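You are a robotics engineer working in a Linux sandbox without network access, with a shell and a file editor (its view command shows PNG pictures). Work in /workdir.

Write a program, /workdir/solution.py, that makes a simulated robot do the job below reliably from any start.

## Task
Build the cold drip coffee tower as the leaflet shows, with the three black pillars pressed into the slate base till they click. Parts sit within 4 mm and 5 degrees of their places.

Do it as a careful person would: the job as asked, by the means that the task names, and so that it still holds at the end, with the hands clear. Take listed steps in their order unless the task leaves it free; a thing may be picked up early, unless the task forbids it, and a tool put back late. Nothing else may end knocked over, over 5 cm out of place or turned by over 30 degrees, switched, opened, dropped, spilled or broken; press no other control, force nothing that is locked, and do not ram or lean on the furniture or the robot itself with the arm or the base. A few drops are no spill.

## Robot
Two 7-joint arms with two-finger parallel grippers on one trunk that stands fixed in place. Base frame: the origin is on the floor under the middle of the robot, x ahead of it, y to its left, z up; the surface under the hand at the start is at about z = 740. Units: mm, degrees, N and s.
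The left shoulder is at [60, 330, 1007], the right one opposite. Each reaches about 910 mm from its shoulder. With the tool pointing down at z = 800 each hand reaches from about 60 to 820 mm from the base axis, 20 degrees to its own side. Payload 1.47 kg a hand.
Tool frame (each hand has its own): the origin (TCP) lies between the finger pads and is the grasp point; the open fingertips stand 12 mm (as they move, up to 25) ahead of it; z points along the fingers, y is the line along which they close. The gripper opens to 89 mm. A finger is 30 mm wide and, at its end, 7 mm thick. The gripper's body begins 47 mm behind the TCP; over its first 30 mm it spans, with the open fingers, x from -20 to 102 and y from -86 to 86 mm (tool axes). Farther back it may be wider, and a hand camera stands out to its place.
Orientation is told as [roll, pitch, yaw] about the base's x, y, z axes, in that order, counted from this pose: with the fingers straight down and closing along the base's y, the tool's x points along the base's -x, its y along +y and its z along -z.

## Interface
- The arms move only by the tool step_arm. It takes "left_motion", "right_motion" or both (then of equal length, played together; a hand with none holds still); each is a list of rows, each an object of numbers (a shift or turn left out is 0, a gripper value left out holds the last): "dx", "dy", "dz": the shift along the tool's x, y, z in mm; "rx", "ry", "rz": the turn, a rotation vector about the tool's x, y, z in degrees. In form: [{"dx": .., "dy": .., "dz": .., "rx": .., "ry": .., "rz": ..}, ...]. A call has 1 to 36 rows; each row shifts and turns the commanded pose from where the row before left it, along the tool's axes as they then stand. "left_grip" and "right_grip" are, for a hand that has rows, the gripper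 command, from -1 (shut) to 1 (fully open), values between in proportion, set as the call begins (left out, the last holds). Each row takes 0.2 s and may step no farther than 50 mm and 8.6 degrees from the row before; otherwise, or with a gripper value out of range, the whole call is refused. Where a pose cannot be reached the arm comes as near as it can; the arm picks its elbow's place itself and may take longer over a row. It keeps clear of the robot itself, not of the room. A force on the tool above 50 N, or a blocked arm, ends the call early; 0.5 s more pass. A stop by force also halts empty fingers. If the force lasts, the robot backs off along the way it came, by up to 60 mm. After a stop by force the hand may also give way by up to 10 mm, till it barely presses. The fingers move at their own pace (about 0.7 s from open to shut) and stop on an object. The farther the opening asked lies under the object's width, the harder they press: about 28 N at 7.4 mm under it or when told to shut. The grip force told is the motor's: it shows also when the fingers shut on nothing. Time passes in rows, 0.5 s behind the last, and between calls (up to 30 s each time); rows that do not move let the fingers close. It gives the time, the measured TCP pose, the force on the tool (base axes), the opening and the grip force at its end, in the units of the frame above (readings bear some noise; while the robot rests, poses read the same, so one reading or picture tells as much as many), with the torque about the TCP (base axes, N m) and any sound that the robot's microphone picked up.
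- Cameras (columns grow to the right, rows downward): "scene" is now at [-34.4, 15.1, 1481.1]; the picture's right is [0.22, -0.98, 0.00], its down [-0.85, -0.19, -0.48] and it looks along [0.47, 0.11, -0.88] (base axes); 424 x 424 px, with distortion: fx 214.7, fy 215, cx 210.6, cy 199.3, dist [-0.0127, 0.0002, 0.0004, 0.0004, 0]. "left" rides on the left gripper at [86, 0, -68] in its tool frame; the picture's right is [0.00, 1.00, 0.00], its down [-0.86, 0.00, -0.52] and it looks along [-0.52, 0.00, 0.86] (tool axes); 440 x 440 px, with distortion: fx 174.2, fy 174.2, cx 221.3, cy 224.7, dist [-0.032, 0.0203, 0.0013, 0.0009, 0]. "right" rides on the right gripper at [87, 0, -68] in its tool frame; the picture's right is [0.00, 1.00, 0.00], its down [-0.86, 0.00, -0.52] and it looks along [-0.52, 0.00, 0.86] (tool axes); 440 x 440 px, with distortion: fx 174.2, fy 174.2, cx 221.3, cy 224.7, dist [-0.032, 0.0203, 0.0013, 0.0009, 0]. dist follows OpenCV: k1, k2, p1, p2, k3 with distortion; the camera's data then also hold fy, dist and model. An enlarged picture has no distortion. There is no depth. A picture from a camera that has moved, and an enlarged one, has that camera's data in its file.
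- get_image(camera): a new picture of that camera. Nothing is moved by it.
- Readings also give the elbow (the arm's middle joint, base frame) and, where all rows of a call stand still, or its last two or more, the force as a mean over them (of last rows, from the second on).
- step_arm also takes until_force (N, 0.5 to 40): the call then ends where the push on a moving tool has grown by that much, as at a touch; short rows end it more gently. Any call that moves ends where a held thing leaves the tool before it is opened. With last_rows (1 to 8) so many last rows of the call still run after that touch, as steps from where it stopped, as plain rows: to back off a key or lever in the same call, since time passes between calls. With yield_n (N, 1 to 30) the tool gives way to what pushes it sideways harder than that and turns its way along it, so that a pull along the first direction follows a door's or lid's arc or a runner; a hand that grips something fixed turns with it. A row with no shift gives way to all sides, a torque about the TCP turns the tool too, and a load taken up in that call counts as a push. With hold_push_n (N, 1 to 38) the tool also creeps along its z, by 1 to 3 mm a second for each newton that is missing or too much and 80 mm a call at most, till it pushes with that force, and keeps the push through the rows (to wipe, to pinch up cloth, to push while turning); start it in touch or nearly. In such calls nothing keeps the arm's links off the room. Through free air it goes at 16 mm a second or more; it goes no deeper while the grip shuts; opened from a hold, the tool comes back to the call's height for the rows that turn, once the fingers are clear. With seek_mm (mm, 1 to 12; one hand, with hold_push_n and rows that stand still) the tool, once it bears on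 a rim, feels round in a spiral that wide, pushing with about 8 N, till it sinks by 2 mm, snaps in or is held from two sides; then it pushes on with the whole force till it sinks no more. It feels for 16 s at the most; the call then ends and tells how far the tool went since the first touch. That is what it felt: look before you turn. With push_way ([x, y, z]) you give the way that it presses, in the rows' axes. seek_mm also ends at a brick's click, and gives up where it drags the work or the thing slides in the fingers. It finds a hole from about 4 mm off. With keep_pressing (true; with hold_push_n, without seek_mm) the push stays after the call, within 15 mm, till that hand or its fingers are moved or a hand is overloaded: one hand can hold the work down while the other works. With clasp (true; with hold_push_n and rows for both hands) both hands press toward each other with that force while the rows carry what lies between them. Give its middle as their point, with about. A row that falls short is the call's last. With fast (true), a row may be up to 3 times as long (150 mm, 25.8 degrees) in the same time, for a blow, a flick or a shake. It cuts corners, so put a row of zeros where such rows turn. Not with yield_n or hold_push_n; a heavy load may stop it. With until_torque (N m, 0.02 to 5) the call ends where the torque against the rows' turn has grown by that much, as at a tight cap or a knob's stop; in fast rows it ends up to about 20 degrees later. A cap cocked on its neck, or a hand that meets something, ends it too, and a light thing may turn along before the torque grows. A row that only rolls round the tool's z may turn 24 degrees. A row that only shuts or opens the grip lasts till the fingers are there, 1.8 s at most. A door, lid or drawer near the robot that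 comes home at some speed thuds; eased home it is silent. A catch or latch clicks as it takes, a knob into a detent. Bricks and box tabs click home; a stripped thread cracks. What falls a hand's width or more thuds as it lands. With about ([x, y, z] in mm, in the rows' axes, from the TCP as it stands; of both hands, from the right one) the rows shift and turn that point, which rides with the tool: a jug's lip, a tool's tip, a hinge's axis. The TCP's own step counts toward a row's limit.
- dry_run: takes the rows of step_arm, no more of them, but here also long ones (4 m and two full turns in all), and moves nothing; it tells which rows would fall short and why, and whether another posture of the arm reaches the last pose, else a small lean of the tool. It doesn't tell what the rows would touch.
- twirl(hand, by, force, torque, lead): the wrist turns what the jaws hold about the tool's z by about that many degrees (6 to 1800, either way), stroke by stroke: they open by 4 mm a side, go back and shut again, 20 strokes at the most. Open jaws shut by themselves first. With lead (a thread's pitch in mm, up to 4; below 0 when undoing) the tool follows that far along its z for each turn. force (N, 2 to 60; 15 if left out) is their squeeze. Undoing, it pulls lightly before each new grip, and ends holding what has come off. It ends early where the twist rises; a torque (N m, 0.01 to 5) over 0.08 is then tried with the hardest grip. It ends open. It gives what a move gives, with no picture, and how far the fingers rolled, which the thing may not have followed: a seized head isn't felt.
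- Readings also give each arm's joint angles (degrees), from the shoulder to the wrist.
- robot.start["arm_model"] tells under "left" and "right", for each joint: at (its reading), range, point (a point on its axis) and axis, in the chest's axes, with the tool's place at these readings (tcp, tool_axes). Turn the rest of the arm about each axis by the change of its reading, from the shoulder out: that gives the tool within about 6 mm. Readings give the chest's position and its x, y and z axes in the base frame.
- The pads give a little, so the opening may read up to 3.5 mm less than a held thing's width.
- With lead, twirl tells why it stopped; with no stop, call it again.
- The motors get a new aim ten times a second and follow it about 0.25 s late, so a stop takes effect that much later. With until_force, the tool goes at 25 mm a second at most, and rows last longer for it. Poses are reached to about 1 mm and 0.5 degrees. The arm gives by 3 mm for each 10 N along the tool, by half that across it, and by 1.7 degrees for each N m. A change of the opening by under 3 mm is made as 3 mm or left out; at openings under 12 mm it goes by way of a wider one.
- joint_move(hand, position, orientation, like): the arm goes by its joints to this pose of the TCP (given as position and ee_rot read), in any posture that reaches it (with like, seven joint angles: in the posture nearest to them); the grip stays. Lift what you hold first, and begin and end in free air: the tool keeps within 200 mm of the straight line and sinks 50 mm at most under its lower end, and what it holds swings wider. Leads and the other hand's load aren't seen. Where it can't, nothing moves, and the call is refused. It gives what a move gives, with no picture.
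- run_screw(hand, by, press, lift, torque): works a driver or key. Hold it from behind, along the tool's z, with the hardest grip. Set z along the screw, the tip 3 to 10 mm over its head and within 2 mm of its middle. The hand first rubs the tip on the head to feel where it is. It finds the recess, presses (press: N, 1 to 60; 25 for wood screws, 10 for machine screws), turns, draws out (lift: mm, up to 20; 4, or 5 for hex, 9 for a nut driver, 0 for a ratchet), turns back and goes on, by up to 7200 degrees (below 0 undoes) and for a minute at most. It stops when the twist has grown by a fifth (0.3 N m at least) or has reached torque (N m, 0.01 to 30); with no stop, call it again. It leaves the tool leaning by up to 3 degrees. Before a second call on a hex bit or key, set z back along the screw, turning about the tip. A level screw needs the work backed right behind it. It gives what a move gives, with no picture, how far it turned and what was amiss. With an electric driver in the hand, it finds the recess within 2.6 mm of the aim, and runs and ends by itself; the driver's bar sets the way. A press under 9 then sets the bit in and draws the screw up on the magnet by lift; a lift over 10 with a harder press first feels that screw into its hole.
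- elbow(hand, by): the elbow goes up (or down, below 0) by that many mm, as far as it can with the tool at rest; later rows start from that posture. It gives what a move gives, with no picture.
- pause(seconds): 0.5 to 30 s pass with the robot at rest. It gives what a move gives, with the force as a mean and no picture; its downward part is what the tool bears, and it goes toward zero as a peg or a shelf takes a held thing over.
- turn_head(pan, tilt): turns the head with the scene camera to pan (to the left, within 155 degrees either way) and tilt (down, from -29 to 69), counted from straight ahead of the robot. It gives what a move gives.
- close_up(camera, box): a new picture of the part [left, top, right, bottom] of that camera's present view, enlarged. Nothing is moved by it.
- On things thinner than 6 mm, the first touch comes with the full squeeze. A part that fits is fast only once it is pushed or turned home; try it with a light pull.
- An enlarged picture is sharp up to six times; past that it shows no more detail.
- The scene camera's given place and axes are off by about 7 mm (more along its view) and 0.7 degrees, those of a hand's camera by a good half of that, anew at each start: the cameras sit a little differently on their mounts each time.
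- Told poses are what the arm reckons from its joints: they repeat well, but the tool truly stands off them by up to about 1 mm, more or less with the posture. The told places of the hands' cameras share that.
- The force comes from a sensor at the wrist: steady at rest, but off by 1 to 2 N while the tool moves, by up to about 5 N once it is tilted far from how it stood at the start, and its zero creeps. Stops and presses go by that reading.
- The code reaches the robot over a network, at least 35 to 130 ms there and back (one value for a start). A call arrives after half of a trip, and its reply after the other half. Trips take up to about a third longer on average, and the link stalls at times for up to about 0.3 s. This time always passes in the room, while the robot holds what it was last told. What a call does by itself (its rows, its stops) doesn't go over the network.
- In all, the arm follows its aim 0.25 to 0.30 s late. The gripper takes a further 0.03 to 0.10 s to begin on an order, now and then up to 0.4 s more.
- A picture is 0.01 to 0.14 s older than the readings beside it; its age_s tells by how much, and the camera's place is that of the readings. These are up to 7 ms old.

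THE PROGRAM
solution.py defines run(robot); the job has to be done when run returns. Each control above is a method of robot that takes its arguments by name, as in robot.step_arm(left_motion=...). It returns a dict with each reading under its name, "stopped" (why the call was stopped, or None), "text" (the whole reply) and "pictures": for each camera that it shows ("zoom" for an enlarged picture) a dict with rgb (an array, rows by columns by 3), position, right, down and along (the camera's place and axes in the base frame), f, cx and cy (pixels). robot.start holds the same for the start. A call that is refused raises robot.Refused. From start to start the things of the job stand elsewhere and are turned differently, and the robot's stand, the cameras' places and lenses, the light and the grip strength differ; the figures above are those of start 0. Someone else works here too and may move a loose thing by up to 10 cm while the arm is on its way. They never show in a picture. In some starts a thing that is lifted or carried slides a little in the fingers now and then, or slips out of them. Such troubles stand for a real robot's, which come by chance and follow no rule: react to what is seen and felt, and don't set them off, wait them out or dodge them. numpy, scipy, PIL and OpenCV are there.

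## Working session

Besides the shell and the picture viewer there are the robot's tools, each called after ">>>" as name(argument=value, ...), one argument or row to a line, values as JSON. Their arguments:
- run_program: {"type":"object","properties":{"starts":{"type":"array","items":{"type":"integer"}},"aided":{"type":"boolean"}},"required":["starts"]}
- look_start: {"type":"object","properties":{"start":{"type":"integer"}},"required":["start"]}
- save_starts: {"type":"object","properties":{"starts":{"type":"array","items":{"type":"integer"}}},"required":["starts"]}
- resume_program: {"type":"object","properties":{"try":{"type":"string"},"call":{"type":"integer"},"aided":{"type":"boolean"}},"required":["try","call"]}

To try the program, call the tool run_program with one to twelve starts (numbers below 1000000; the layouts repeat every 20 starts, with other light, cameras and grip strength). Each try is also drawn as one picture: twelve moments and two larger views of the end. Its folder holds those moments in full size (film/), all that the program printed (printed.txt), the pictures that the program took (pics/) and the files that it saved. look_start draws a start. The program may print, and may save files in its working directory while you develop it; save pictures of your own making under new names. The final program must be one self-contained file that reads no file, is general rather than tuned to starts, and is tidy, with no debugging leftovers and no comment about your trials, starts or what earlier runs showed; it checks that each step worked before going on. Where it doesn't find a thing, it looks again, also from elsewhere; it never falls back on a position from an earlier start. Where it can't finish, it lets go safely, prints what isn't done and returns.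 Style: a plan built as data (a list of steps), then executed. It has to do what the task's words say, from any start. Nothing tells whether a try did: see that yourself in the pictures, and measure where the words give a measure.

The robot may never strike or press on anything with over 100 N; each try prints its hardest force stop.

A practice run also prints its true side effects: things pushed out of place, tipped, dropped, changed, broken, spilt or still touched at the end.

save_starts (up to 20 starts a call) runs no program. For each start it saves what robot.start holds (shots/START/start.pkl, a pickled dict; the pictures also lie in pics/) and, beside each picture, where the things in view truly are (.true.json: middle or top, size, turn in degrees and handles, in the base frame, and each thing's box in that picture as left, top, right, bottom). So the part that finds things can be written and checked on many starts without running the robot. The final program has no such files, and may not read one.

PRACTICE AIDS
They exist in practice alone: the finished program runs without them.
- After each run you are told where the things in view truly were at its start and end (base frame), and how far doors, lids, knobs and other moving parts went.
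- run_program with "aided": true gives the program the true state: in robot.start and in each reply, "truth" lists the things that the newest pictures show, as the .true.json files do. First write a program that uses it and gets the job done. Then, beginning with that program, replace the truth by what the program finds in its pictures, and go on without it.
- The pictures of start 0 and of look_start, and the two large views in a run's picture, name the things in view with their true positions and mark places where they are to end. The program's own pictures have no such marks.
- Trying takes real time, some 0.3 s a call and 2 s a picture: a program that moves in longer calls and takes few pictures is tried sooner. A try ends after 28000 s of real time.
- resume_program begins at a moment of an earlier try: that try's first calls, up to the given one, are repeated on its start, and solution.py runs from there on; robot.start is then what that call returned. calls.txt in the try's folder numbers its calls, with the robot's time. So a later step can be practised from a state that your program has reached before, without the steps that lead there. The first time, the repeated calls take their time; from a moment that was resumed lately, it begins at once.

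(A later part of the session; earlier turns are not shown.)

View /workdir/runs/002_start1/pics/000_scene.png

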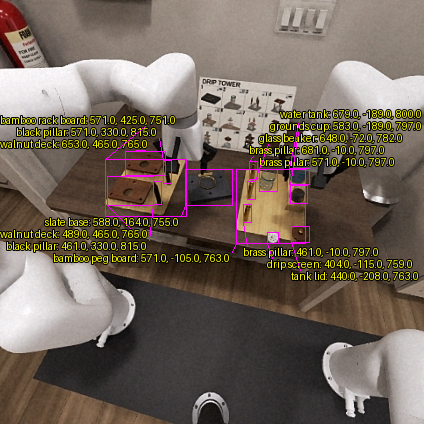

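```bash
cd /workdir; python3 - <<'E'
import json,pickle
for s in range(20):
    T={}
    for c in ['scene','left','right']:
        for t in json.load(open(f'shots/{s}/pics/000_{c}.true.json'))['things']:
            T[(t['name'],tuple(t['centre']))]=t
    d=pickle.load(open(f'shots/{s}/start.pkl','rb'))
    print('---',s,d['left_position'],d['right_position'],d['head pan, tilt'],d['chest position'])
    for k in sorted(T):
        t=T[k]
        print('   ',t['name'],t['centre'],t['size'],t['yaw'],t['tilt'],t['foot_top_z'],{a:b for a,b in t.items() if a not in('name','centre','size','yaw','tilt','foot_top_z','box')} or '')
E
```

```text
--- 0 [393.6, 243.5, 1095.0] [436.5, -154.6, 1038.7] [12.6, 61.2] [-0.1, 0.1, 1006.9]
    bamboo peg board [521.0, -105.0, 763.0] [250.0, 320.0, 46.0] -90.0 0 [740.0, 786.0] 
    bamboo rack board [521.0, 425.0, 751.0] [250.0, 320.0, 22.0] -90.0 0 [740.0, 762.0] 
    black pillar [411.0, 330.0, 815.0] [18.0, 18.0, 130.0] -90.0 0 [750.0, 880.0] 
    black pillar [521.0, 330.0, 815.0] [18.0, 18.0, 130.0] -90.0 0 [750.0, 880.0] 
    black pillar [631.0, 330.0, 815.0] [18.0, 18.0, 130.0] -90.0 0 [750.0, 880.0] 
    brass pillar [411.0, -10.0, 797.0] [18.0, 18.0, 99.0] -90.0 0 [748.0, 847.0] 
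    brass pillar [521.0, -10.0, 797.0] [18.0, 18.0, 99.0] -90.0 0 [748.0, 847.0] 
    brass pillar [631.0, -10.0, 797.0] [18.0, 18.0, 99.0] -90.0 0 [748.0, 847.0] 
    drip screen [495.0, -115.0, 761.0] [41.0, 41.0, 26.0] 71.0 0 [748.0, 774.0] 
    glass beaker [657.0, -69.0, 782.0] [58.0, 58.0, 68.0] -94.0 0 [748.0, 816.0] 
    grounds cup [533.0, -189.0, 797.0] [54.0, 54.0, 67.0] -90.0 0 [764.0, 831.0] 
    slate base [494.0, 193.0, 755.0] [170.0, 145.0, 30.0] 179.0 0 [740.0, 770.0] 
    tank lid [400.0, -74.0, 763.0] [60.0, 60.0, 31.0] -11.0 0 [748.0, 779.0] 
    walnut deck [439.0, 465.0, 765.0] [154.0, 111.0, 10.0] -90.0 0 [760.0, 770.0] 
    walnut deck [603.0, 465.0, 765.0] [154.0, 111.0, 10.0] -90.0 0 [760.0, 770.0] 
    water tank [400.0, -211.0, 796.0] [60.0, 60.0, 96.0] 150.0 0 [748.0, 844.0] 
--- 1 [423.6, 186.5, 1024.7] [441.5, -138.3, 1033.2] [12.5, 52.9] [0.1, -0.0, 1007.1]
    bamboo peg board [571.0, -105.0, 763.0] [250.0, 320.0, 46.0] -90.0 0 [740.0, 786.0] 
    bamboo rack board [571.0, 425.0, 751.0] [250.0, 320.0, 22.0] -90.0 0 [740.0, 762.0] 
    black pillar [461.0, 330.0, 815.0] [18.0, 18.0, 130.0] -90.0 0 [750.0, 880.0] 
    black pillar [571.0, 330.0, 815.0] [18.0, 18.0, 130.0] -90.0 0 [750.0, 880.0] 
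    black pillar [681.0, 330.0, 815.0] [18.0, 18.0, 130.0] -90.0 0 [750.0, 880.0] 
    brass pillar [461.0, -10.0, 797.0] [18.0, 18.0, 99.0] -90.0 0 [748.0, 847.0] 
    brass pillar [571.0, -10.0, 797.0] [18.0, 18.0, 99.0] -90.0 0 [748.0, 847.0] 
    brass pillar [681.0, -10.0, 797.0] [18.0, 18.0, 99.0] -90.0 0 [748.0, 847.0] 
    drip screen [404.0, -115.0, 759.0] [41.0, 41.0, 26.0] 63.0 22 [737.0, 782.0] 
    glass beaker [648.0, -72.0, 782.0] [58.0, 58.0, 68.0] -56.0 0 [748.0, 816.0] 
    grounds cup [583.0, -189.0, 797.0] [54.0, 54.0, 67.0] -90.0 0 [764.0, 831.0] 
    slate base [588.0, 164.0, 755.0] [170.0, 145.0, 30.0] 115.0 0 [740.0, 770.0] 
    tank lid [440.0, -208.0, 763.0] [60.0, 60.0, 31.0] 62.0 0 [748.0, 779.0] 
    walnut deck [489.0, 465.0, 765.0] [154.0, 111.0, 10.0] -90.0 0 [760.0, 770.0] 
    walnut deck [653.0, 465.0, 765.0] [154.0, 111.0, 10.0] -90.0 0 [760.0, 770.0] 
    water tank [679.0, -189.0, 800.0] [60.0, 60.0, 96.0] -90.0 0 [752.0, 848.0] 
--- 2 [412.2, 210.4, 1045.1] [446.0, -123.2, 995.4] [13.7, 51.4] [-0.1, 0.1, 1007.1]
    bamboo peg board [621.0, -55.0, 763.0] [250.0, 320.0, 46.0] -90.0 0 [740.0, 786.0] 
    black pillar [511.0, 380.0, 815.0] [18.0, 18.0, 130.0] -90.0 0 [750.0, 880.0] 
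    black pillar [621.0, 380.0, 815.0] [18.0, 18.0, 130.0] -90.0 0 [750.0, 880.0] 
    black pillar [731.0, 380.0, 815.0] [18.0, 18.0, 130.0] -90.0 0 [750.0, 880.0] 
    brass pillar [511.0, 40.0, 797.0] [18.0, 18.0, 99.0] -90.0 0 [748.0, 847.0] 
    brass pillar [621.0, 40.0, 797.0] [18.0, 18.0, 99.0] -90.0 0 [748.0, 847.0] 
    brass pillar [731.0, 40.0, 797.0] [18.0, 18.0, 99.0] -90.0 0 [748.0, 847.0] 
    drip screen [598.0, -54.0, 761.0] [41.0, 41.0, 26.0] 150.0 0 [748.0, 774.0] 
    glass beaker [711.0, -63.0, 782.0] [58.0, 58.0, 68.0] -90.0 0 [748.0, 816.0] 
    grounds cup [633.0, -139.0, 797.0] [54.0, 54.0, 67.0] -90.0 0 [764.0, 831.0] 
    slate base [567.0, 206.0, 755.0] [170.0, 145.0, 30.0] 38.0 0 [740.0, 770.0] 
    tank lid [466.0, -149.0, 763.0] [60.0, 60.0, 31.0] -137.0 0 [748.0, 779.0] 
    walnut deck [539.0, 515.0, 765.0] [154.0, 111.0, 10.0] -90.0 0 [760.0, 770.0] 
    walnut deck [703.0, 515.0, 765.0] [154.0, 111.0, 10.0] -90.0 0 [760.0, 770.0] 
    water tank [729.0, -139.0, 800.0] [60.0, 60.0, 96.0] -90.0 0 [752.0, 848.0] 
--- 3 [444.5, 127.3, 1010.6] [540.5, -225.0, 989.7] [6.9, 50.3] [-0.1, -0.0, 1007.0]
    bamboo peg board [601.0, -202.0, 763.0] [250.0, 320.0, 46.0] -90.0 0 [740.0, 786.0] 
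    bamboo rack board [582.0, 321.0, 751.0] [250.0, 320.0, 22.0] -85.0 0 [740.0, 762.0] 
    black pillar [481.0, 217.0, 815.0] [18.0, 18.0, 130.0] -85.0 0 [750.0, 880.0] 
    black pillar [590.0, 227.0, 815.0] [18.0, 18.0, 130.0] -85.0 0 [750.0, 880.0] 
    black pillar [700.0, 236.0, 815.0] [18.0, 18.0, 130.0] -85.0 0 [750.0, 880.0] 
    brass pillar [491.0, -107.0, 797.0] [18.0, 18.0, 99.0] -90.0 0 [748.0, 847.0] 
    brass pillar [601.0, -107.0, 797.0] [18.0, 18.0, 99.0] -90.0 0 [748.0, 847.0] 
    brass pillar [711.0, -106.0, 797.0] [18.0, 18.0, 99.0] -90.0 0 [748.0, 847.0] 
    drip screen [610.0, -205.0, 761.0] [41.0, 41.0, 26.0] -112.0 0 [748.0, 774.0] 
    glass beaker [716.0, -169.0, 782.0] [58.0, 58.0, 68.0] 100.0 0 [748.0, 816.0] 
    grounds cup [614.0, -285.0, 797.0] [54.0, 54.0, 67.0] -90.0 0 [764.0, 831.0] 
    slate base [600.0, 50.0, 755.0] [170.0, 145.0, 30.0] 74.0 0 [740.0, 770.0] 
    tank lid [459.0, -213.0, 763.0] [60.0, 60.0, 31.0] -108.0 0 [748.0, 779.0] 
    walnut deck [496.0, 354.0, 765.0] [154.0, 111.0, 10.0] -85.0 0 [760.0, 770.0] 
    walnut deck [660.0, 368.0, 765.0] [154.0, 111.0, 10.0] -85.0 0 [760.0, 770.0] 
    water tank [710.0, -285.0, 800.0] [60.0, 60.0, 96.0] -90.0 0 [752.0, 848.0] 
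--- 4 [379.4, 96.0, 1087.7] [427.8, -177.8, 1024.9] [6.3, 47.9] [0.0, 0.1, 1007.1]
    bamboo peg board [521.0, -205.0, 763.0] [250.0, 320.0, 46.0] -90.0 0 [740.0, 786.0] 
    bamboo rack board [521.0, 325.0, 751.0] [250.0, 320.0, 22.0] -90.0 0 [740.0, 762.0] 
    black pillar [411.0, 230.0, 815.0] [18.0, 18.0, 130.0] -90.0 0 [750.0, 880.0] 
    black pillar [521.0, 230.0, 815.0] [18.0, 18.0, 130.0] -90.0 0 [750.0, 880.0] 
    black pillar [631.0, 230.0, 815.0] [18.0, 18.0, 130.0] -90.0 0 [750.0, 880.0] 
    brass pillar [411.0, -110.0, 797.0] [18.0, 18.0, 99.0] -90.0 0 [748.0, 847.0] 
    brass pillar [521.0, -110.0, 797.0] [18.0, 18.0, 99.0] -90.0 0 [748.0, 847.0] 
    brass pillar [631.0, -110.0, 797.0] [18.0, 18.0, 99.0] -90.0 0 [748.0, 847.0] 
    drip screen [488.0, -171.0, 761.0] [41.0, 41.0, 26.0] 143.0 0 [748.0, 774.0] 
    glass beaker [588.0, -195.0, 782.0] [58.0, 58.0, 68.0] -170.0 0 [748.0, 816.0] 
    grounds cup [533.0, -289.0, 797.0] [54.0, 54.0, 67.0] -90.0 0 [764.0, 831.0] 
    slate base [459.0, 56.0, 755.0] [170.0, 145.0, 30.0] -4.0 0 [740.0, 770.0] 
    tank lid [362.0, -266.0, 763.0] [60.0, 60.0, 31.0] 0.0 0 [748.0, 779.0] 
    walnut deck [439.0, 365.0, 765.0] [154.0, 111.0, 10.0] -90.0 0 [760.0, 770.0] 
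    walnut deck [603.0, 365.0, 765.0] [154.0, 111.0, 10.0] -90.0 0 [760.0, 770.0] 
    water tank [629.0, -289.0, 800.0] [60.0, 60.0, 96.0] -90.0 0 [752.0, 848.0] 
--- 5 [484.5, 212.6, 992.4] [377.5, -102.5, 1087.7] [11.9, 55.6] [-0.0, 0.0, 1006.9]
    bamboo peg board [521.0, -105.0, 763.0] [250.0, 320.0, 46.0] -90.0 0 [740.0, 786.0] 
    bamboo rack board [521.0, 425.0, 751.0] [250.0, 320.0, 22.0] -90.0 0 [740.0, 762.0] 
    black pillar [411.0, 330.0, 815.0] [18.0, 18.0, 130.0] -90.0 0 [750.0, 880.0] 
    black pillar [521.0, 330.0, 815.0] [18.0, 18.0, 130.0] -90.0 0 [750.0, 880.0] 
    black pillar [631.0, 330.0, 815.0] [18.0, 18.0, 130.0] -90.0 0 [750.0, 880.0] 
    brass pillar [411.0, -10.0, 797.0] [18.0, 18.0, 99.0] -90.0 0 [748.0, 847.0] 
    brass pillar [521.0, -10.0, 797.0] [18.0, 18.0, 99.0] -90.0 0 [748.0, 847.0] 
    brass pillar [631.0, -10.0, 797.0] [18.0, 18.0, 99.0] -90.0 0 [748.0, 847.0] 
    drip screen [397.0, -203.0, 761.0] [41.0, 41.0, 26.0] -114.0 0 [748.0, 774.0] 
    glass beaker [603.0, -113.0, 782.0] [58.0, 58.0, 68.0] -179.0 0 [748.0, 816.0] 
    grounds cup [533.0, -189.0, 797.0] [54.0, 54.0, 67.0] -90.0 0 [764.0, 831.0] 
    slate base [510.0, 172.0, 755.0] [170.0, 145.0, 30.0] 30.0 0 [740.0, 770.0] 
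    tank lid [515.0, -102.0, 763.0] [60.0, 60.0, 31.0] -109.0 0 [748.0, 779.0] 
    walnut deck [439.0, 465.0, 765.0] [154.0, 111.0, 10.0] -90.0 0 [760.0, 770.0] 
    walnut deck [603.0, 465.0, 765.0] [154.0, 111.0, 10.0] -90.0 0 [760.0, 770.0] 
    water tank [629.0, -189.0, 800.0] [60.0, 60.0, 96.0] -90.0 0 [752.0, 848.0] 
--- 6 [460.1, 217.0, 1026.0] [375.4, -111.3, 1085.2] [9.4, 48.0] [-0.0, -0.1, 1007.2]
    bamboo peg board [621.0, -155.0, 763.0] [250.0, 320.0, 46.0] -90.0 0 [740.0, 786.0] 
    bamboo rack board [622.0, 379.0, 751.0] [250.0, 320.0, 22.0] -88.0 0 [740.0, 762.0] 
    black pillar [516.0, 280.0, 815.0] [18.0, 18.0, 130.0] -88.0 0 [750.0, 880.0] 
    black pillar [626.0, 284.0, 815.0] [18.0, 18.0, 130.0] -88.0 0 [750.0, 880.0] 
    black pillar [736.0, 289.0, 815.0] [18.0, 18.0, 130.0] -88.0 0 [750.0, 880.0] 
    brass pillar [511.0, -60.0, 797.0] [18.0, 18.0, 99.0] -90.0 0 [748.0, 847.0] 
    brass pillar [621.0, -60.0, 797.0] [18.0, 18.0, 99.0] -90.0 0 [748.0, 847.0] 
    brass pillar [731.0, -60.0, 797.0] [18.0, 18.0, 99.0] -90.0 0 [748.0, 847.0] 
    drip screen [467.0, -260.0, 761.0] [41.0, 41.0, 26.0] -16.0 0 [748.0, 774.0] 
    glass beaker [721.0, -140.0, 782.0] [58.0, 58.0, 68.0] -90.0 0 [748.0, 816.0] 
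    grounds cup [633.0, -239.0, 797.0] [54.0, 54.0, 67.0] -90.0 0 [764.0, 831.0] 
    slate base [595.0, 127.0, 755.0] [170.0, 145.0, 30.0] -172.0 0 [740.0, 770.0] 
    tank lid [452.0, -148.0, 762.0] [60.0, 60.0, 31.0] 18.0 15 [737.0, 786.0] 
    walnut deck [538.0, 416.0, 765.0] [154.0, 111.0, 10.0] -88.0 0 [760.0, 770.0] 
    walnut deck [702.0, 422.0, 765.0] [154.0, 111.0, 10.0] -88.0 0 [760.0, 770.0] 
    water tank [729.0, -239.0, 800.0] [60.0, 60.0, 96.0] -90.0 0 [752.0, 848.0] 
--- 7 [469.4, 255.5, 1007.3] [433.2, -163.4, 1006.7] [12.8, 51.9] [0.0, 0.2, 1006.9]
    bamboo peg board [521.0, -105.0, 763.0] [250.0, 320.0, 46.0] -90.0 0 [740.0, 786.0] 
    bamboo rack board [530.0, 420.0, 751.0] [250.0, 320.0, 22.0] -92.0 0 [740.0, 762.0] 
    black pillar [416.0, 330.0, 815.0] [18.0, 18.0, 130.0] -92.0 0 [750.0, 880.0] 
    black pillar [526.0, 325.0, 815.0] [18.0, 18.0, 130.0] -92.0 0 [750.0, 880.0] 
    black pillar [636.0, 321.0, 815.0] [18.0, 18.0, 130.0] -92.0 0 [750.0, 880.0] 
    brass pillar [411.0, -10.0, 797.0] [18.0, 18.0, 99.0] -90.0 0 [748.0, 847.0] 
    brass pillar [521.0, -10.0, 797.0] [18.0, 18.0, 99.0] -90.0 0 [748.0, 847.0] 
    brass pillar [631.0, -10.0, 797.0] [18.0, 18.0, 99.0] -90.0 0 [748.0, 847.0] 
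    drip screen [581.0, -121.0, 761.0] [41.0, 41.0, 26.0] 98.0 0 [748.0, 774.0] 
    glass beaker [441.0, -208.0, 782.0] [58.0, 58.0, 68.0] 125.0 0 [748.0, 816.0] 
    grounds cup [533.0, -189.0, 797.0] [54.0, 54.0, 67.0] -90.0 0 [764.0, 831.0] 
    slate base [556.0, 159.0, 755.0] [170.0, 145.0, 30.0] 143.0 0 [740.0, 770.0] 
    tank lid [429.0, -113.0, 763.0] [60.0, 60.0, 31.0] 144.0 0 [748.0, 779.0] 
    walnut deck [450.0, 463.0, 765.0] [154.0, 111.0, 10.0] -92.0 0 [760.0, 770.0] 
    walnut deck [614.0, 457.0, 765.0] [154.0, 111.0, 10.0] -92.0 0 [760.0, 770.0] 
    water tank [629.0, -189.0, 800.0] [60.0, 60.0, 96.0] -90.0 0 [752.0, 848.0] 
--- 8 [370.3, 125.5, 1081.7] [423.1, -187.7, 1046.4] [10.6, 53.7] [0.1, 0.1, 1007.0]
    bamboo peg board [544.0, -157.0, 763.0] [250.0, 320.0, 46.0] -90.0 0 [740.0, 786.0] 
    bamboo rack board [517.0, 371.0, 751.0] [250.0, 320.0, 22.0] -89.0 0 [740.0, 762.0] 
    black pillar [408.0, 275.0, 815.0] [18.0, 18.0, 130.0] -89.0 0 [750.0, 880.0] 
    black pillar [518.0, 276.0, 815.0] [18.0, 18.0, 130.0] -89.0 0 [750.0, 880.0] 
    black pillar [628.0, 278.0, 815.0] [18.0, 18.0, 130.0] -89.0 0 [750.0, 880.0] 
    brass pillar [435.0, -61.0, 797.0] [18.0, 18.0, 99.0] -90.0 0 [748.0, 847.0] 
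    brass pillar [545.0, -62.0, 797.0] [18.0, 18.0, 99.0] -90.0 0 [748.0, 847.0] 
    brass pillar [655.0, -63.0, 797.0] [18.0, 18.0, 99.0] -90.0 0 [748.0, 847.0] 
    drip screen [510.0, -151.0, 761.0] [41.0, 41.0, 26.0] 118.0 0 [748.0, 774.0] 
    glass beaker [618.0, -134.0, 782.0] [58.0, 58.0, 68.0] -84.0 0 [748.0, 816.0] 
    grounds cup [555.0, -241.0, 797.0] [54.0, 54.0, 67.0] -90.0 0 [764.0, 831.0] 
    slate base [465.0, 111.0, 755.0] [170.0, 145.0, 30.0] -29.0 0 [740.0, 770.0] 
    tank lid [387.0, -170.0, 763.0] [60.0, 60.0, 31.0] 73.0 0 [748.0, 779.0] 
    walnut deck [434.0, 410.0, 765.0] [154.0, 111.0, 10.0] -89.0 0 [760.0, 770.0] 
    walnut deck [598.0, 413.0, 765.0] [154.0, 111.0, 10.0] -89.0 0 [760.0, 770.0] 
    water tank [651.0, -242.0, 800.0] [60.0, 60.0, 96.0] -90.0 0 [752.0, 848.0] 
--- 9 [426.6, 180.1, 1057.8] [414.1, -206.8, 1090.6] [5.8, 50.7] [-0.1, -0.0, 1007.0]
    bamboo peg board [525.0, -207.0, 763.0] [250.0, 320.0, 46.0] -91.0 0 [740.0, 786.0] 
    bamboo rack board [520.0, 322.0, 751.0] [250.0, 320.0, 22.0] -85.0 0 [740.0, 762.0] 
    black pillar [418.0, 218.0, 815.0] [18.0, 18.0, 130.0] -85.0 0 [750.0, 880.0] 
    black pillar [528.0, 227.0, 815.0] [18.0, 18.0, 130.0] -85.0 0 [750.0, 880.0] 
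    black pillar [637.0, 236.0, 815.0] [18.0, 18.0, 130.0] -85.0 0 [750.0, 880.0] 
    brass pillar [417.0, -109.0, 797.0] [18.0, 18.0, 99.0] -91.0 0 [748.0, 847.0] 
    brass pillar [527.0, -112.0, 797.0] [18.0, 18.0, 99.0] -91.0 0 [748.0, 847.0] 
    brass pillar [637.0, -115.0, 797.0] [18.0, 18.0, 99.0] -91.0 0 [748.0, 847.0] 
    drip screen [488.0, -217.0, 761.0] [41.0, 41.0, 26.0] -56.0 0 [748.0, 774.0] 
    glass beaker [673.0, -198.0, 782.0] [58.0, 58.0, 68.0] 178.0 0 [748.0, 816.0] 
    grounds cup [535.0, -291.0, 797.0] [54.0, 54.0, 67.0] -91.0 0 [764.0, 831.0] 
    slate base [433.0, 57.0, 755.0] [170.0, 145.0, 30.0] 37.0 0 [740.0, 770.0] 
    tank lid [450.0, -301.0, 763.0] [60.0, 60.0, 31.0] 115.0 0 [748.0, 779.0] 
    walnut deck [435.0, 355.0, 765.0] [154.0, 111.0, 10.0] -85.0 0 [760.0, 770.0] 
    walnut deck [598.0, 368.0, 765.0] [154.0, 111.0, 10.0] -85.0 0 [760.0, 770.0] 
    water tank [631.0, -294.0, 800.0] [60.0, 60.0, 96.0] -91.0 0 [752.0, 848.0] 
--- 10 [462.3, 231.0, 1033.1] [420.0, -194.2, 1013.4] [8.8, 49.0] [0.2, -0.1, 1007.0]
    bamboo peg board [622.0, -151.0, 763.0] [250.0, 320.0, 46.0] -88.0 0 [740.0, 786.0] 
    bamboo rack board [623.0, 372.0, 751.0] [250.0, 320.0, 22.0] -87.0 0 [740.0, 762.0] 
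    black pillar [518.0, 271.0, 815.0] [18.0, 18.0, 130.0] -87.0 0 [750.0, 880.0] 
    black pillar [628.0, 277.0, 815.0] [18.0, 18.0, 130.0] -87.0 0 [750.0, 880.0] 
    black pillar [738.0, 282.0, 815.0] [18.0, 18.0, 130.0] -87.0 0 [750.0, 880.0] 
    brass pillar [509.0, -59.0, 797.0] [18.0, 18.0, 99.0] -88.0 0 [748.0, 847.0] 
    brass pillar [619.0, -56.0, 797.0] [18.0, 18.0, 99.0] -88.0 0 [748.0, 847.0] 
    brass pillar [729.0, -53.0, 797.0] [18.0, 18.0, 99.0] -88.0 0 [748.0, 847.0] 
    drip screen [489.0, -122.0, 761.0] [41.0, 41.0, 26.0] -38.0 0 [748.0, 774.0] 
    glass beaker [714.0, -146.0, 782.0] [58.0, 58.0, 68.0] -107.0 0 [748.0, 816.0] 
    grounds cup [636.0, -235.0, 797.0] [54.0, 54.0, 67.0] -88.0 0 [764.0, 831.0] 
    slate base [578.0, 111.0, 755.0] [170.0, 145.0, 30.0] 24.0 0 [740.0, 770.0] 
    tank lid [484.0, -209.0, 763.0] [60.0, 60.0, 31.0] 50.0 0 [748.0, 779.0] 
    walnut deck [540.0, 408.0, 765.0] [154.0, 111.0, 10.0] -87.0 0 [760.0, 770.0] 
    walnut deck [703.0, 416.0, 765.0] [154.0, 111.0, 10.0] -87.0 0 [760.0, 770.0] 
    water tank [732.0, -232.0, 800.0] [60.0, 60.0, 96.0] -88.0 0 [752.0, 848.0] 
--- 11 [436.2, 155.8, 995.6] [420.4, -193.2, 1027.9] [12.0, 54.3] [0.1, -0.0, 1007.1]
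    bamboo peg board [521.0, -155.0, 763.0] [250.0, 320.0, 46.0] -90.0 0 [740.0, 786.0] 
    bamboo rack board [521.0, 375.0, 751.0] [250.0, 320.0, 22.0] -90.0 0 [740.0, 762.0] 
    black pillar [411.0, 280.0, 815.0] [18.0, 18.0, 130.0] -90.0 0 [750.0, 880.0] 
    black pillar [521.0, 280.0, 815.0] [18.0, 18.0, 130.0] -90.0 0 [750.0, 880.0] 
    black pillar [631.0, 280.0, 815.0] [18.0, 18.0, 130.0] -90.0 0 [750.0, 880.0] 
    brass pillar [411.0, -60.0, 797.0] [18.0, 18.0, 99.0] -90.0 0 [748.0, 847.0] 
    brass pillar [521.0, -60.0, 797.0] [18.0, 18.0, 99.0] -90.0 0 [748.0, 847.0] 
    brass pillar [631.0, -60.0, 797.0] [18.0, 18.0, 99.0] -90.0 0 [748.0, 847.0] 
    drip screen [543.0, -119.0, 761.0] [41.0, 41.0, 26.0] 6.0 0 [748.0, 774.0] 
    glass beaker [621.0, -140.0, 782.0] [58.0, 58.0, 68.0] -90.0 0 [748.0, 816.0] 
    grounds cup [533.0, -239.0, 797.0] [54.0, 54.0, 67.0] -90.0 0 [764.0, 831.0] 
    slate base [525.0, 106.0, 755.0] [170.0, 145.0, 30.0] 9.0 0 [740.0, 770.0] 
    tank lid [374.0, -244.0, 763.0] [60.0, 60.0, 31.0] 125.0 0 [748.0, 779.0] 
    walnut deck [439.0, 415.0, 765.0] [154.0, 111.0, 10.0] -90.0 0 [760.0, 770.0] 
    walnut deck [603.0, 415.0, 765.0] [154.0, 111.0, 10.0] -90.0 0 [760.0, 770.0] 
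    water tank [629.0, -239.0, 800.0] [60.0, 60.0, 96.0] -90.0 0 [752.0, 848.0] 
--- 12 [409.8, 215.5, 1094.8] [431.6, -168.5, 1056.1] [9.5, 50.1] [0.1, 0.1, 1007.2]
    bamboo peg board [521.0, -155.0, 763.0] [250.0, 320.0, 46.0] -90.0 0 [740.0, 786.0] 
    bamboo rack board [530.0, 384.0, 751.0] [250.0, 320.0, 22.0] -90.0 0 [740.0, 762.0] 
    black pillar [420.0, 288.0, 815.0] [18.0, 18.0, 130.0] -90.0 0 [750.0, 880.0] 
    black pillar [530.0, 289.0, 815.0] [18.0, 18.0, 130.0] -90.0 0 [750.0, 880.0] 
    black pillar [640.0, 290.0, 815.0] [18.0, 18.0, 130.0] -90.0 0 [750.0, 880.0] 
    brass pillar [411.0, -60.0, 797.0] [18.0, 18.0, 99.0] -90.0 0 [748.0, 847.0] 
    brass pillar [521.0, -60.0, 797.0] [18.0, 18.0, 99.0] -90.0 0 [748.0, 847.0] 
    brass pillar [631.0, -60.0, 797.0] [18.0, 18.0, 99.0] -90.0 0 [748.0, 847.0] 
    drip screen [514.0, -129.0, 761.0] [41.0, 41.0, 26.0] 74.0 0 [748.0, 774.0] 
    glass beaker [621.0, -140.0, 782.0] [58.0, 58.0, 68.0] -90.0 0 [748.0, 816.0] 
    grounds cup [533.0, -239.0, 797.0] [54.0, 54.0, 67.0] -90.0 0 [764.0, 831.0] 
    slate base [502.0, 106.0, 755.0] [170.0, 145.0, 30.0] 62.0 0 [740.0, 770.0] 
    tank lid [382.0, -146.0, 763.0] [60.0, 60.0, 31.0] -169.0 0 [748.0, 779.0] 
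    walnut deck [448.0, 423.0, 765.0] [154.0, 111.0, 10.0] -90.0 0 [760.0, 770.0] 
    walnut deck [612.0, 425.0, 765.0] [154.0, 111.0, 10.0] -90.0 0 [760.0, 770.0] 
    water tank [629.0, -239.0, 800.0] [60.0, 60.0, 96.0] -90.0 0 [752.0, 848.0] 
--- 13 [383.3, 259.1, 1058.1] [452.4, -98.2, 1046.6] [14.7, 44.2] [-0.1, -0.1, 1006.9]
    bamboo peg board [571.0, -55.0, 763.0] [250.0, 320.0, 46.0] -90.0 0 [740.0, 786.0] 
    bamboo rack board [575.0, 472.0, 751.0] [250.0, 320.0, 22.0] -86.0 0 [740.0, 762.0] 
    black pillar [471.0, 370.0, 815.0] [18.0, 18.0, 130.0] -86.0 0 [750.0, 880.0] 
    black pillar [581.0, 377.0, 815.0] [18.0, 18.0, 130.0] -86.0 0 [750.0, 880.0] 
    black pillar [691.0, 384.0, 815.0] [18.0, 18.0, 130.0] -86.0 0 [750.0, 880.0] 
    brass pillar [461.0, 40.0, 797.0] [18.0, 18.0, 99.0] -90.0 0 [748.0, 847.0] 
    brass pillar [571.0, 40.0, 797.0] [18.0, 18.0, 99.0] -90.0 0 [748.0, 847.0] 
    brass pillar [681.0, 40.0, 797.0] [18.0, 18.0, 99.0] -90.0 0 [748.0, 847.0] 
    drip screen [557.0, -32.0, 761.0] [41.0, 41.0, 26.0] -80.0 0 [748.0, 774.0] 
    glass beaker [671.0, -40.0, 782.0] [58.0, 58.0, 68.0] -90.0 0 [748.0, 816.0] 
    grounds cup [583.0, -139.0, 797.0] [54.0, 54.0, 67.0] -90.0 0 [764.0, 831.0] 
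    slate base [514.0, 215.0, 755.0] [170.0, 145.0, 30.0] -99.0 0 [740.0, 770.0] 
    tank lid [436.0, -23.0, 763.0] [60.0, 60.0, 31.0] 12.0 0 [748.0, 779.0] 
    walnut deck [490.0, 507.0, 765.0] [154.0, 111.0, 10.0] -86.0 0 [760.0, 770.0] 
    walnut deck [654.0, 517.0, 765.0] [154.0, 111.0, 10.0] -86.0 0 [760.0, 770.0] 
    water tank [679.0, -139.0, 800.0] [60.0, 60.0, 96.0] -90.0 0 [752.0, 848.0] 
--- 14 [431.5, 166.6, 1001.8] [416.1, -202.7, 1045.3] [2.8, 53.7] [0.0, 0.1, 1007.2]
    bamboo peg board [521.0, -205.0, 763.0] [250.0, 320.0, 46.0] -90.0 0 [740.0, 786.0] 
    bamboo rack board [520.0, 319.0, 751.0] [250.0, 320.0, 22.0] -86.0 0 [740.0, 762.0] 
    black pillar [417.0, 216.0, 815.0] [18.0, 18.0, 130.0] -86.0 0 [750.0, 880.0] 
    black pillar [527.0, 224.0, 815.0] [18.0, 18.0, 130.0] -86.0 0 [750.0, 880.0] 
    black pillar [637.0, 233.0, 815.0] [18.0, 18.0, 130.0] -86.0 0 [750.0, 880.0] 
    brass pillar [411.0, -110.0, 797.0] [18.0, 18.0, 99.0] -90.0 0 [748.0, 847.0] 
    brass pillar [521.0, -110.0, 797.0] [18.0, 18.0, 99.0] -90.0 0 [748.0, 847.0] 
    brass pillar [631.0, -110.0, 797.0] [18.0, 18.0, 99.0] -90.0 0 [748.0, 847.0] 
    drip screen [543.0, -217.0, 761.0] [41.0, 41.0, 26.0] 107.0 0 [748.0, 774.0] 
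    glass beaker [670.0, -186.0, 782.0] [58.0, 58.0, 68.0] 177.0 0 [748.0, 816.0] 
    grounds cup [533.0, -289.0, 797.0] [54.0, 54.0, 67.0] -90.0 0 [764.0, 831.0] 
    slate base [435.0, 55.0, 755.0] [170.0, 145.0, 30.0] 122.0 0 [740.0, 770.0] 
    tank lid [378.0, -309.0, 763.0] [60.0, 60.0, 31.0] 82.0 0 [748.0, 779.0] 
    walnut deck [435.0, 352.0, 765.0] [154.0, 111.0, 10.0] -86.0 0 [760.0, 770.0] 
    walnut deck [598.0, 365.0, 765.0] [154.0, 111.0, 10.0] -86.0 0 [760.0, 770.0] 
    water tank [629.0, -289.0, 800.0] [60.0, 60.0, 96.0] -90.0 0 [752.0, 848.0] 
--- 15 [426.4, 179.5, 1053.9] [447.5, -116.3, 1022.6] [14.9, 50.7] [0.1, 0.1, 1007.1]
    bamboo peg board [571.0, -105.0, 763.0] [250.0, 320.0, 46.0] -90.0 0 [740.0, 786.0] 
    bamboo rack board [571.0, 425.0, 751.0] [250.0, 320.0, 22.0] -90.0 0 [740.0, 762.0] 
    black pillar [461.0, 330.0, 815.0] [18.0, 18.0, 130.0] -90.0 0 [750.0, 880.0] 
    black pillar [571.0, 330.0, 815.0] [18.0, 18.0, 130.0] -90.0 0 [750.0, 880.0] 
    black pillar [681.0, 330.0, 815.0] [18.0, 18.0, 130.0] -90.0 0 [750.0, 880.0] 
    brass pillar [461.0, -10.0, 797.0] [18.0, 18.0, 99.0] -90.0 0 [748.0, 847.0] 
    brass pillar [571.0, -10.0, 797.0] [18.0, 18.0, 99.0] -90.0 0 [748.0, 847.0] 
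    brass pillar [681.0, -10.0, 797.0] [18.0, 18.0, 99.0] -90.0 0 [748.0, 847.0] 
    drip screen [571.0, -111.0, 761.0] [41.0, 41.0, 26.0] 116.0 0 [748.0, 774.0] 
    glass beaker [698.0, -100.0, 782.0] [58.0, 58.0, 68.0] 88.0 0 [748.0, 816.0] 
    grounds cup [583.0, -189.0, 797.0] [54.0, 54.0, 67.0] -90.0 0 [764.0, 831.0] 
    slate base [609.0, 140.0, 755.0] [170.0, 145.0, 30.0] 170.0 0 [740.0, 770.0] 
    tank lid [494.0, -209.0, 763.0] [60.0, 60.0, 31.0] 22.0 0 [748.0, 779.0] 
    walnut deck [489.0, 465.0, 765.0] [154.0, 111.0, 10.0] -90.0 0 [760.0, 770.0] 
    walnut deck [653.0, 465.0, 765.0] [154.0, 111.0, 10.0] -90.0 0 [760.0, 770.0] 
    water tank [679.0, -189.0, 800.0] [60.0, 60.0, 96.0] -90.0 0 [752.0, 848.0] 
--- 16 [453.0, 228.3, 1042.6] [431.3, -169.5, 1076.0] [8.5, 53.7] [-0.0, 0.0, 1007.0]
    bamboo peg board [571.0, -205.0, 763.0] [250.0, 320.0, 46.0] -90.0 0 [740.0, 786.0] 
    bamboo rack board [568.0, 325.0, 751.0] [250.0, 320.0, 22.0] -88.0 0 [740.0, 762.0] 
    black pillar [462.0, 226.0, 815.0] [18.0, 18.0, 130.0] -88.0 0 [750.0, 880.0] 
    black pillar [571.0, 230.0, 815.0] [18.0, 18.0, 130.0] -88.0 0 [750.0, 880.0] 
    black pillar [681.0, 234.0, 815.0] [18.0, 18.0, 130.0] -88.0 0 [750.0, 880.0] 
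    brass pillar [461.0, -110.0, 797.0] [18.0, 18.0, 99.0] -90.0 0 [748.0, 847.0] 
    brass pillar [571.0, -110.0, 797.0] [18.0, 18.0, 99.0] -90.0 0 [748.0, 847.0] 
    brass pillar [681.0, -110.0, 797.0] [18.0, 18.0, 99.0] -90.0 0 [748.0, 847.0] 
    drip screen [597.0, -218.0, 761.0] [41.0, 41.0, 26.0] -161.0 0 [748.0, 774.0] 
    glass beaker [671.0, -190.0, 782.0] [58.0, 58.0, 68.0] -90.0 0 [748.0, 816.0] 
    grounds cup [583.0, -289.0, 797.0] [54.0, 54.0, 67.0] -90.0 0 [764.0, 831.0] 
    slate base [579.0, 81.0, 755.0] [170.0, 145.0, 30.0] 82.0 0 [740.0, 770.0] 
    tank lid [460.0, -295.0, 763.0] [60.0, 60.0, 31.0] 27.0 0 [748.0, 779.0] 
    walnut deck [485.0, 362.0, 765.0] [154.0, 111.0, 10.0] -88.0 0 [760.0, 770.0] 
    walnut deck [649.0, 368.0, 765.0] [154.0, 111.0, 10.0] -88.0 0 [760.0, 770.0] 
    water tank [417.0, -193.0, 796.0] [60.0, 60.0, 96.0] -175.0 0 [748.0, 844.0] 
--- 17 [379.8, 94.3, 1084.5] [398.6, -235.2, 1048.4] [6.4, 59.8] [0.1, 0.0, 1007.1]
    bamboo peg board [533.0, -202.0, 763.0] [250.0, 320.0, 46.0] -87.0 0 [740.0, 786.0] 
    bamboo rack board [515.0, 322.0, 751.0] [250.0, 320.0, 22.0] -87.0 0 [740.0, 762.0] 
    black pillar [410.0, 221.0, 815.0] [18.0, 18.0, 130.0] -87.0 0 [750.0, 880.0] 
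    black pillar [520.0, 228.0, 815.0] [18.0, 18.0, 130.0] -87.0 0 [750.0, 880.0] 
    black pillar [630.0, 234.0, 815.0] [18.0, 18.0, 130.0] -87.0 0 [750.0, 880.0] 
    brass pillar [419.0, -112.0, 797.0] [18.0, 18.0, 99.0] -87.0 0 [748.0, 847.0] 
    brass pillar [529.0, -107.0, 797.0] [18.0, 18.0, 99.0] -87.0 0 [748.0, 847.0] 
    brass pillar [639.0, -102.0, 797.0] [18.0, 18.0, 99.0] -87.0 0 [748.0, 847.0] 
    drip screen [507.0, -209.0, 761.0] [41.0, 41.0, 26.0] -138.0 0 [748.0, 774.0] 
    glass beaker [656.0, -201.0, 782.0] [58.0, 58.0, 68.0] -77.0 0 [748.0, 816.0] 
    grounds cup [549.0, -286.0, 797.0] [54.0, 54.0, 67.0] -87.0 0 [764.0, 831.0] 
    slate base [435.0, 53.0, 755.0] [170.0, 145.0, 30.0] 85.0 0 [740.0, 770.0] 
    tank lid [389.0, -218.0, 763.0] [60.0, 60.0, 31.0] 138.0 0 [748.0, 779.0] 
    walnut deck [431.0, 358.0, 765.0] [154.0, 111.0, 10.0] -87.0 0 [760.0, 770.0] 
    walnut deck [594.0, 367.0, 765.0] [154.0, 111.0, 10.0] -87.0 0 [760.0, 770.0] 
    water tank [645.0, -281.0, 800.0] [60.0, 60.0, 96.0] -87.0 0 [752.0, 848.0] 
--- 18 [412.0, 211.2, 1085.4] [384.7, -71.5, 1067.7] [14.2, 52.7] [0.1, -0.1, 1006.9]
    bamboo peg board [521.0, -105.0, 763.0] [250.0, 320.0, 46.0] -90.0 0 [740.0, 786.0] 
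    bamboo rack board [521.0, 425.0, 751.0] [250.0, 320.0, 22.0] -90.0 0 [740.0, 762.0] 
    black pillar [411.0, 330.0, 815.0] [18.0, 18.0, 130.0] -90.0 0 [750.0, 880.0] 
    black pillar [521.0, 330.0, 815.0] [18.0, 18.0, 130.0] -90.0 0 [750.0, 880.0] 
    black pillar [631.0, 330.0, 815.0] [18.0, 18.0, 130.0] -90.0 0 [750.0, 880.0] 
    brass pillar [411.0, -10.0, 797.0] [18.0, 18.0, 99.0] -90.0 0 [748.0, 847.0] 
    brass pillar [521.0, -10.0, 797.0] [18.0, 18.0, 99.0] -90.0 0 [748.0, 847.0] 
    brass pillar [631.0, -10.0, 797.0] [18.0, 18.0, 99.0] -90.0 0 [748.0, 847.0] 
    drip screen [382.0, -109.0, 761.0] [41.0, 41.0, 26.0] -92.0 0 [748.0, 774.0] 
    glass beaker [558.0, -111.0, 782.0] [58.0, 58.0, 68.0] 168.0 0 [748.0, 816.0] 
    grounds cup [533.0, -189.0, 797.0] [54.0, 54.0, 67.0] -90.0 0 [764.0, 831.0] 
    slate base [556.0, 198.0, 755.0] [170.0, 145.0, 30.0] 7.0 0 [740.0, 770.0] 
    tank lid [420.0, -212.0, 763.0] [60.0, 60.0, 31.0] 12.0 0 [748.0, 779.0] 
    walnut deck [439.0, 465.0, 765.0] [154.0, 111.0, 10.0] -90.0 0 [760.0, 770.0] 
    walnut deck [603.0, 465.0, 765.0] [154.0, 111.0, 10.0] -90.0 0 [760.0, 770.0] 
    water tank [629.0, -189.0, 800.0] [60.0, 60.0, 96.0] -90.0 0 [752.0, 848.0] 
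--- 19 [430.6, 169.2, 1017.8] [405.9, -223.1, 1093.6] [6.6, 49.6] [-0.1, -0.0, 1007.0]
    bamboo peg board [571.0, -205.0, 763.0] [250.0, 320.0, 46.0] -90.0 0 [740.0, 786.0] 
    bamboo rack board [571.0, 325.0, 751.0] [250.0, 320.0, 22.0] -90.0 0 [740.0, 762.0] 
    black pillar [461.0, 230.0, 815.0] [18.0, 18.0, 130.0] -90.0 0 [750.0, 880.0] 
    black pillar [571.0, 230.0, 815.0] [18.0, 18.0, 130.0] -90.0 0 [750.0, 880.0] 
    black pillar [681.0, 230.0, 815.0] [18.0, 18.0, 130.0] -90.0 0 [750.0, 880.0] 
    brass pillar [461.0, -110.0, 797.0] [18.0, 18.0, 99.0] -90.0 0 [748.0, 847.0] 
    brass pillar [571.0, -110.0, 797.0] [18.0, 18.0, 99.0] -90.0 0 [748.0, 847.0] 
    brass pillar [681.0, -110.0, 797.0] [18.0, 18.0, 99.0] -90.0 0 [748.0, 847.0] 
    drip screen [584.0, -205.0, 761.0] [41.0, 41.0, 26.0] -166.0 0 [748.0, 774.0] 
    glass beaker [727.0, -181.0, 782.0] [58.0, 58.0, 68.0] 5.0 0 [748.0, 816.0] 
    grounds cup [583.0, -289.0, 797.0] [54.0, 54.0, 67.0] -90.0 0 [764.0, 831.0] 
    slate base [562.0, 58.0, 755.0] [170.0, 145.0, 30.0] -87.0 0 [740.0, 770.0] 
    tank lid [430.0, -249.0, 763.0] [60.0, 60.0, 31.0] 87.0 0 [748.0, 779.0] 
    walnut deck [489.0, 365.0, 765.0] [154.0, 111.0, 10.0] -90.0 0 [760.0, 770.0] 
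    walnut deck [653.0, 365.0, 765.0] [154.0, 111.0, 10.0] -90.0 0 [760.0, 770.0] 
    water tank [679.0, -289.0, 800.0] [60.0, 60.0, 96.0] -90.0 0 [752.0, 848.0] 
```

```bash
cd /workdir; cat > solution.py <<'E'
import numpy as np
from PIL import Image
def run(robot):
    r=robot.close_up(camera="scene",box=[190,35,290,135])
    print(r['text'])
    r=robot.close_up(camera="scene",box=[195,45,245,95])
    r=robot.close_up(camera="scene",box=[235,50,285,100])
    r=robot.close_up(camera="scene",box=[192,85,242,135])
    r=robot.close_up(camera="scene",box=[232,88,282,138])
    r=robot.close_up(camera="left",box=[110,270,250,410])
    r=robot.close_up(camera="left",box=[160,160,240,240])
    r=robot.close_up(camera="left",box=[240,140,370,270])
    r=robot.close_up(camera="right",box=[160,120,320,280])
    print(r)
E
```

```text
(no output)
```

>>> run_program(
  starts=[0],
  aided=true,
)

```text
start 0: the program ran to its end; ended at 1 s after 9 calls; force stops 0; side effects: none; picture: runs/003_start0/film.png
truly, at the start (base frame, mm): slate base middle [494.0, 193.0, 755.0], turned 179.0 degrees; brass pillar middle [411.0, -10.0, 797.0], turned -90.0 degrees; brass pillar middle [521.0, -10.0, 797.0], turned -90.0 degrees; brass pillar middle [631.0, -10.0, 797.0], turned -90.0 degrees; walnut deck middle [439.0, 465.0, 765.0], turned -90.0 degrees; walnut deck middle [603.0, 465.0, 765.0], turned -90.0 degrees; glass beaker middle [657.0, -69.0, 782.0], turned -94.0 degrees; grounds cup middle [533.0, -189.0, 797.0], turned -90.0 degrees; drip screen middle [495.0, -115.0, 761.0], turned 71.0 degrees; water tank middle [400.0, -211.0, 796.0], turned 150.0 degrees; tank lid middle [400.0, -74.0, 763.0], turned -11.0 degrees; black pillar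 middle [411.0, 330.0, 815.0], turned -90.0 degrees; black pillar middle [521.0, 330.0, 815.0], turned -90.0 degrees; black pillar middle [631.0, 330.0, 815.0], turned -90.0 degrees; bamboo peg board middle [521.0, -105.0, 763.0], turned -90.0 degrees; bamboo rack board middle [521.0, 425.0, 751.0], turned -90.0 degrees
truly, at the end (base frame, mm): slate base middle [494.0, 193.0, 755.0], turned 179.0 degrees; brass pillar middle [411.0, -10.0, 797.0], turned -90.0 degrees; brass pillar middle [521.0, -10.0, 797.0], turned -90.0 degrees; brass pillar middle [631.0, -10.0, 797.0], turned -90.0 degrees; walnut deck middle [439.0, 465.0, 765.0], turned -90.0 degrees; walnut deck middle [603.0, 465.0, 765.0], turned -90.0 degrees; glass beaker middle [657.0, -69.0, 782.0], turned -94.0 degrees; grounds cup middle [533.0, -189.0, 797.0], turned -90.0 degrees; drip screen middle [495.0, -115.0, 761.0], turned 71.0 degrees; water tank middle [400.0, -211.0, 796.0], turned 150.0 degrees; tank lid middle [400.0, -74.0, 763.0], turned -11.0 degrees; black pillar middle [411.0, 330.0, 815.0], turned -90.0 degrees; black pillar middle [521.0, 330.0, 815.0], turned -90.0 degrees; black pillar middle [631.0, 330.0, 815.0], turned -90.0 degrees; bamboo peg board middle [521.0, -105.0, 763.0], turned -90.0 degrees; bamboo rack board middle [521.0, 425.0, 751.0], turned -90.0 degrees
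 {'name': 'grounds cup', 'centre': [533.0, -189.0, 797.0], 'size': [54.0, 54.0, 67.0], 'yaw': -90.0, 'tilt': 0, 'foot_top_z': [764.0, 831.0]}, {'name': 'drip screen', 'centre': [495.0, -115.0, 761.0], 'size': [41.0, 41.0, 26.0], 'yaw': 71.0, 'tilt': 0, 'foot_top_z': [748.0, 774.0]}, {'name': 'water tank', 'centre': [400.0, -211.0, 796.0], 'size': [60.0, 60.0, 96.0], 'yaw': 150.0, 'tilt': 0, 'foot_top_z': [748.0, 844.0]}, {'name': 'tank lid', 'centre': [400.0, -74.0, 763.0], 'size': [60.0, 60.0, 31.0], 'yaw': -11.0, 'tilt': 0, 'foot_top_z': [748.0, 779.0]}, {'name': 'black pillar', 'centre': [411.0, 330.0, 815.0], 'size': [18.0, 18.0, 130.0], 'yaw': -90.0, 'tilt': 0, 'foot_top_z': [750.0, 880.0]}, {'name': 'black pillar', 'centre': [521.0, 330.0, 815.0], 'size': [18.0, 18.0, 130.0], 'yaw': -90.0, 'tilt': 0, 'foot_top_z': [750.0, 880.0]}, {'name': 'black pillar', 'centre': [631.0, 330.0, 815.0], 'size': [18.0, 18.0, 130.0], 'yaw': -90.0, 'tilt': 0, 'foot_top_z': [750.0, 880.0]}, {'name': 'bamboo peg board', 'centre': [521.0, -105.0, 763.0], 'size': [250.0, 320.0, 46.0], 'yaw': -90.0, 'tilt': 0, 'foot_top_z': [740.0, 786.0]}, {'name': 'bamboo rack board', 'centre': [521.0, 425.0, 751.0], 'size': [250.0, 320.0, 22.0], 'yaw': -90.0, 'tilt': 0, 'foot_top_z': [740.0, 762.0]}], 'pictures': {'zoom': {'position': array([ 350.4, -154.3, 1107.1]), 'right': array([1.e-04, 1.e+00, 2.e-04]), 'down': array([ 8.571e-01, -2.000e-04,  5.152e-01]), 'along': array([ 5.152e-01,  1.000e-04, -8.571e-01]), 'f': 472.8, 'cx': 168.7, 'cy': 288.6, 'age_s': 0.115, 'rgb': array([[[78, 67, 61],
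        [79, 68, 61],
        [80, 70, 61],
        ...,
        [91, 79, 70],
        [93, 80, 71],
        [96, 83, 73]],

       [[79, 67, 62],
        [81, 68, 62],
        [80, 69, 62],
        ...,
        [91, 79, 72],
        [92, 79, 71],
        [93, 80, 72]],

       [[79, 67, 61],
        [80, 67, 61],
        [80, 69, 62],
        ...,
        [91, 78, 71],
        [89, 76, 69],
        [90, 77, 69]],

       ...,

       [[19, 16, 14],
        [19, 17, 15],
        [20, 17, 15],
        ...,
        [ 6,  4,  6],
        [ 6,  6,  6],
        [ 8,  9,  7]],

       [[18, 15, 12],
        [17, 16, 12],
        [19, 17, 13],
        ...,
        [ 6,  4,  4],
        [ 6,  6,  6],
        [ 7,  7,  5]],

       [[20, 17, 13],
        [18, 18, 13],
        [20, 18, 15],
        ...,
        [ 6,  5,  5],
        [ 7,  7,  7],
        [ 7,  6,  6]]], shape=(440, 440, 3), dtype=uint8)}}}
```

```bash
cd /workdir; ls -R runs/003_start0; cat runs/003_start0/calls.txt; head -c 1500 runs/003_start0/printed.txt; cat runs/003_start0/pics/001*.json; python3 - <<'E'
from PIL import Image
import glob
fs=sorted(glob.glob('runs/003_start0/pics/*.png'))
print(fs,[Image.open(f).size for f in fs])
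E
```

```text
runs/003_start0:
calls.txt
film
film.png
pics
printed.txt
solution.py

runs/003_start0/film:
00_0s.png
01_0s.png
02_0s.png
03_0s.png
04_0s.png
05_0s.png
06_1s.png
07_1s.png
08_1s.png
09_1s.png
10_1s.png
11_1s.png

runs/003_start0/pics:
000_left.json
000_left.png
000_right.json
000_right.png
000_scene.json
000_scene.png
001_zoom.json
001_zoom.png
002_zoom.json
002_zoom.png
003_zoom.json
003_zoom.png
004_zoom.json
004_zoom.png
005_zoom.json
005_zoom.png
006_zoom.json
006_zoom.png
007_zoom.json
007_zoom.png
008_zoom.json
008_zoom.png
009_zoom.json
009_zoom.png
1 0.1 s close_up
2 0.1 s close_up
3 0.2 s close_up
4 0.3 s close_up
5 0.3 s close_up
6 0.4 s close_up
7 0.5 s close_up
8 0.6 s close_up
9 0.7 s close_up
4.18 times; it has an f, cx and cy of its own
{'stopped': None, 'text': '2.71 times; it has an f, cx and cy of its own', '2.71 times; it has an f, cx and cy of its own': '', 'truth': [{'name': 'slate base', 'centre': [494.0, 193.0, 755.0], 'size': [170.0, 145.0, 30.0], 'yaw': 179.0, 'tilt': 0, 'foot_top_z': [740.0, 770.0]}, {'name': 'brass pillar', 'centre': [411.0, -10.0, 797.0], 'size': [18.0, 18.0, 99.0], 'yaw': -90.0, 'tilt': 0, 'foot_top_z': [748.0, 847.0]}, {'name': 'brass pillar', 'centre': [521.0, -10.0, 797.0], 'size': [18.0, 18.0, 99.0], 'yaw': -90.0, 'tilt': 0, 'foot_top_z': [748.0, 847.0]}, {'name': 'brass pillar', 'centre': [631.0, -10.0, 797.0], 'size': [18.0, 18.0, 99.0], 'yaw': -90.0, 'tilt': 0, 'foot_top_z': [748.0, 847.0]}, {'name': 'walnut deck', 'centre': [439.0, 465.0, 765.0], 'size': [154.0, 111.0, 10.0], 'yaw': -90.0, 'tilt': 0, 'foot_top_z': [760.0, 770.0]}, {'name': 'walnut deck', 'centre': [603.0, 465.0, 765.0], 'size': [154.0, 111.0, 10.0], 'yaw': -90.0, 'tilt': 0, 'foot_top_z': [760.0, 770.0]}, {'name': 'glass beaker', 'centre':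 [657.0, -69.0, 782.0], 'size': [58.0, 58.0, 68.0], 'yaw': -94.0, 'tilt': 0, 'foot_top_z': [748.0, 816.0]}, {'name': 'grounds cup', 'centre': [533.0, -189.0, 797.0], 'size': [54.0, 54.0, 67.0], 'yaw': -90.0, 'tilt': 0, 'foot_top_z': [764.0, 831.0]}, {'name': 'drip screen', 'centre': [495.0, -115.0, 761.0], 'size': [41.0, 41.0, 26.0], 'yaw': 71.0, 'tilt': 0, 'foot_top_z': [748.0, 774.0]}, {'name': 'water tank', 'centre': [400{"position": [-34.4, 15.1, 1481.1], "right": [0.2185, -0.9758, 0.0], "down": [-0.8549, -0.1914, -0.4823], "along": [0.4706, 0.1054, -0.876], "f": 897.8, "cx": 88.0, "cy": 692.8, "age_s": 0.107}['runs/003_start0/pics/000_left.png', 'runs/003_start0/pics/000_right.png', 'runs/003_start0/pics/000_scene.png', 'runs/003_start0/pics/001_zoom.png', 'runs/003_start0/pics/002_zoom.png', 'runs/003_start0/pics/003_zoom.png', 'runs/003_start0/pics/004_zoom.png', 'runs/003_start0/pics/005_zoom.png', 'runs/003_start0/pics/006_zoom.png', 'runs/003_start0/pics/007_zoom.png', 'runs/003_start0/pics/008_zoom.png', 'runs/003_start0/pics/009_zoom.png'] [(440, 440), (440, 440), (424, 424), (424, 424), (424, 424), (424, 424), (424, 424), (424, 424), (440, 440), (440, 440), (440, 440), (440, 440)]
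```

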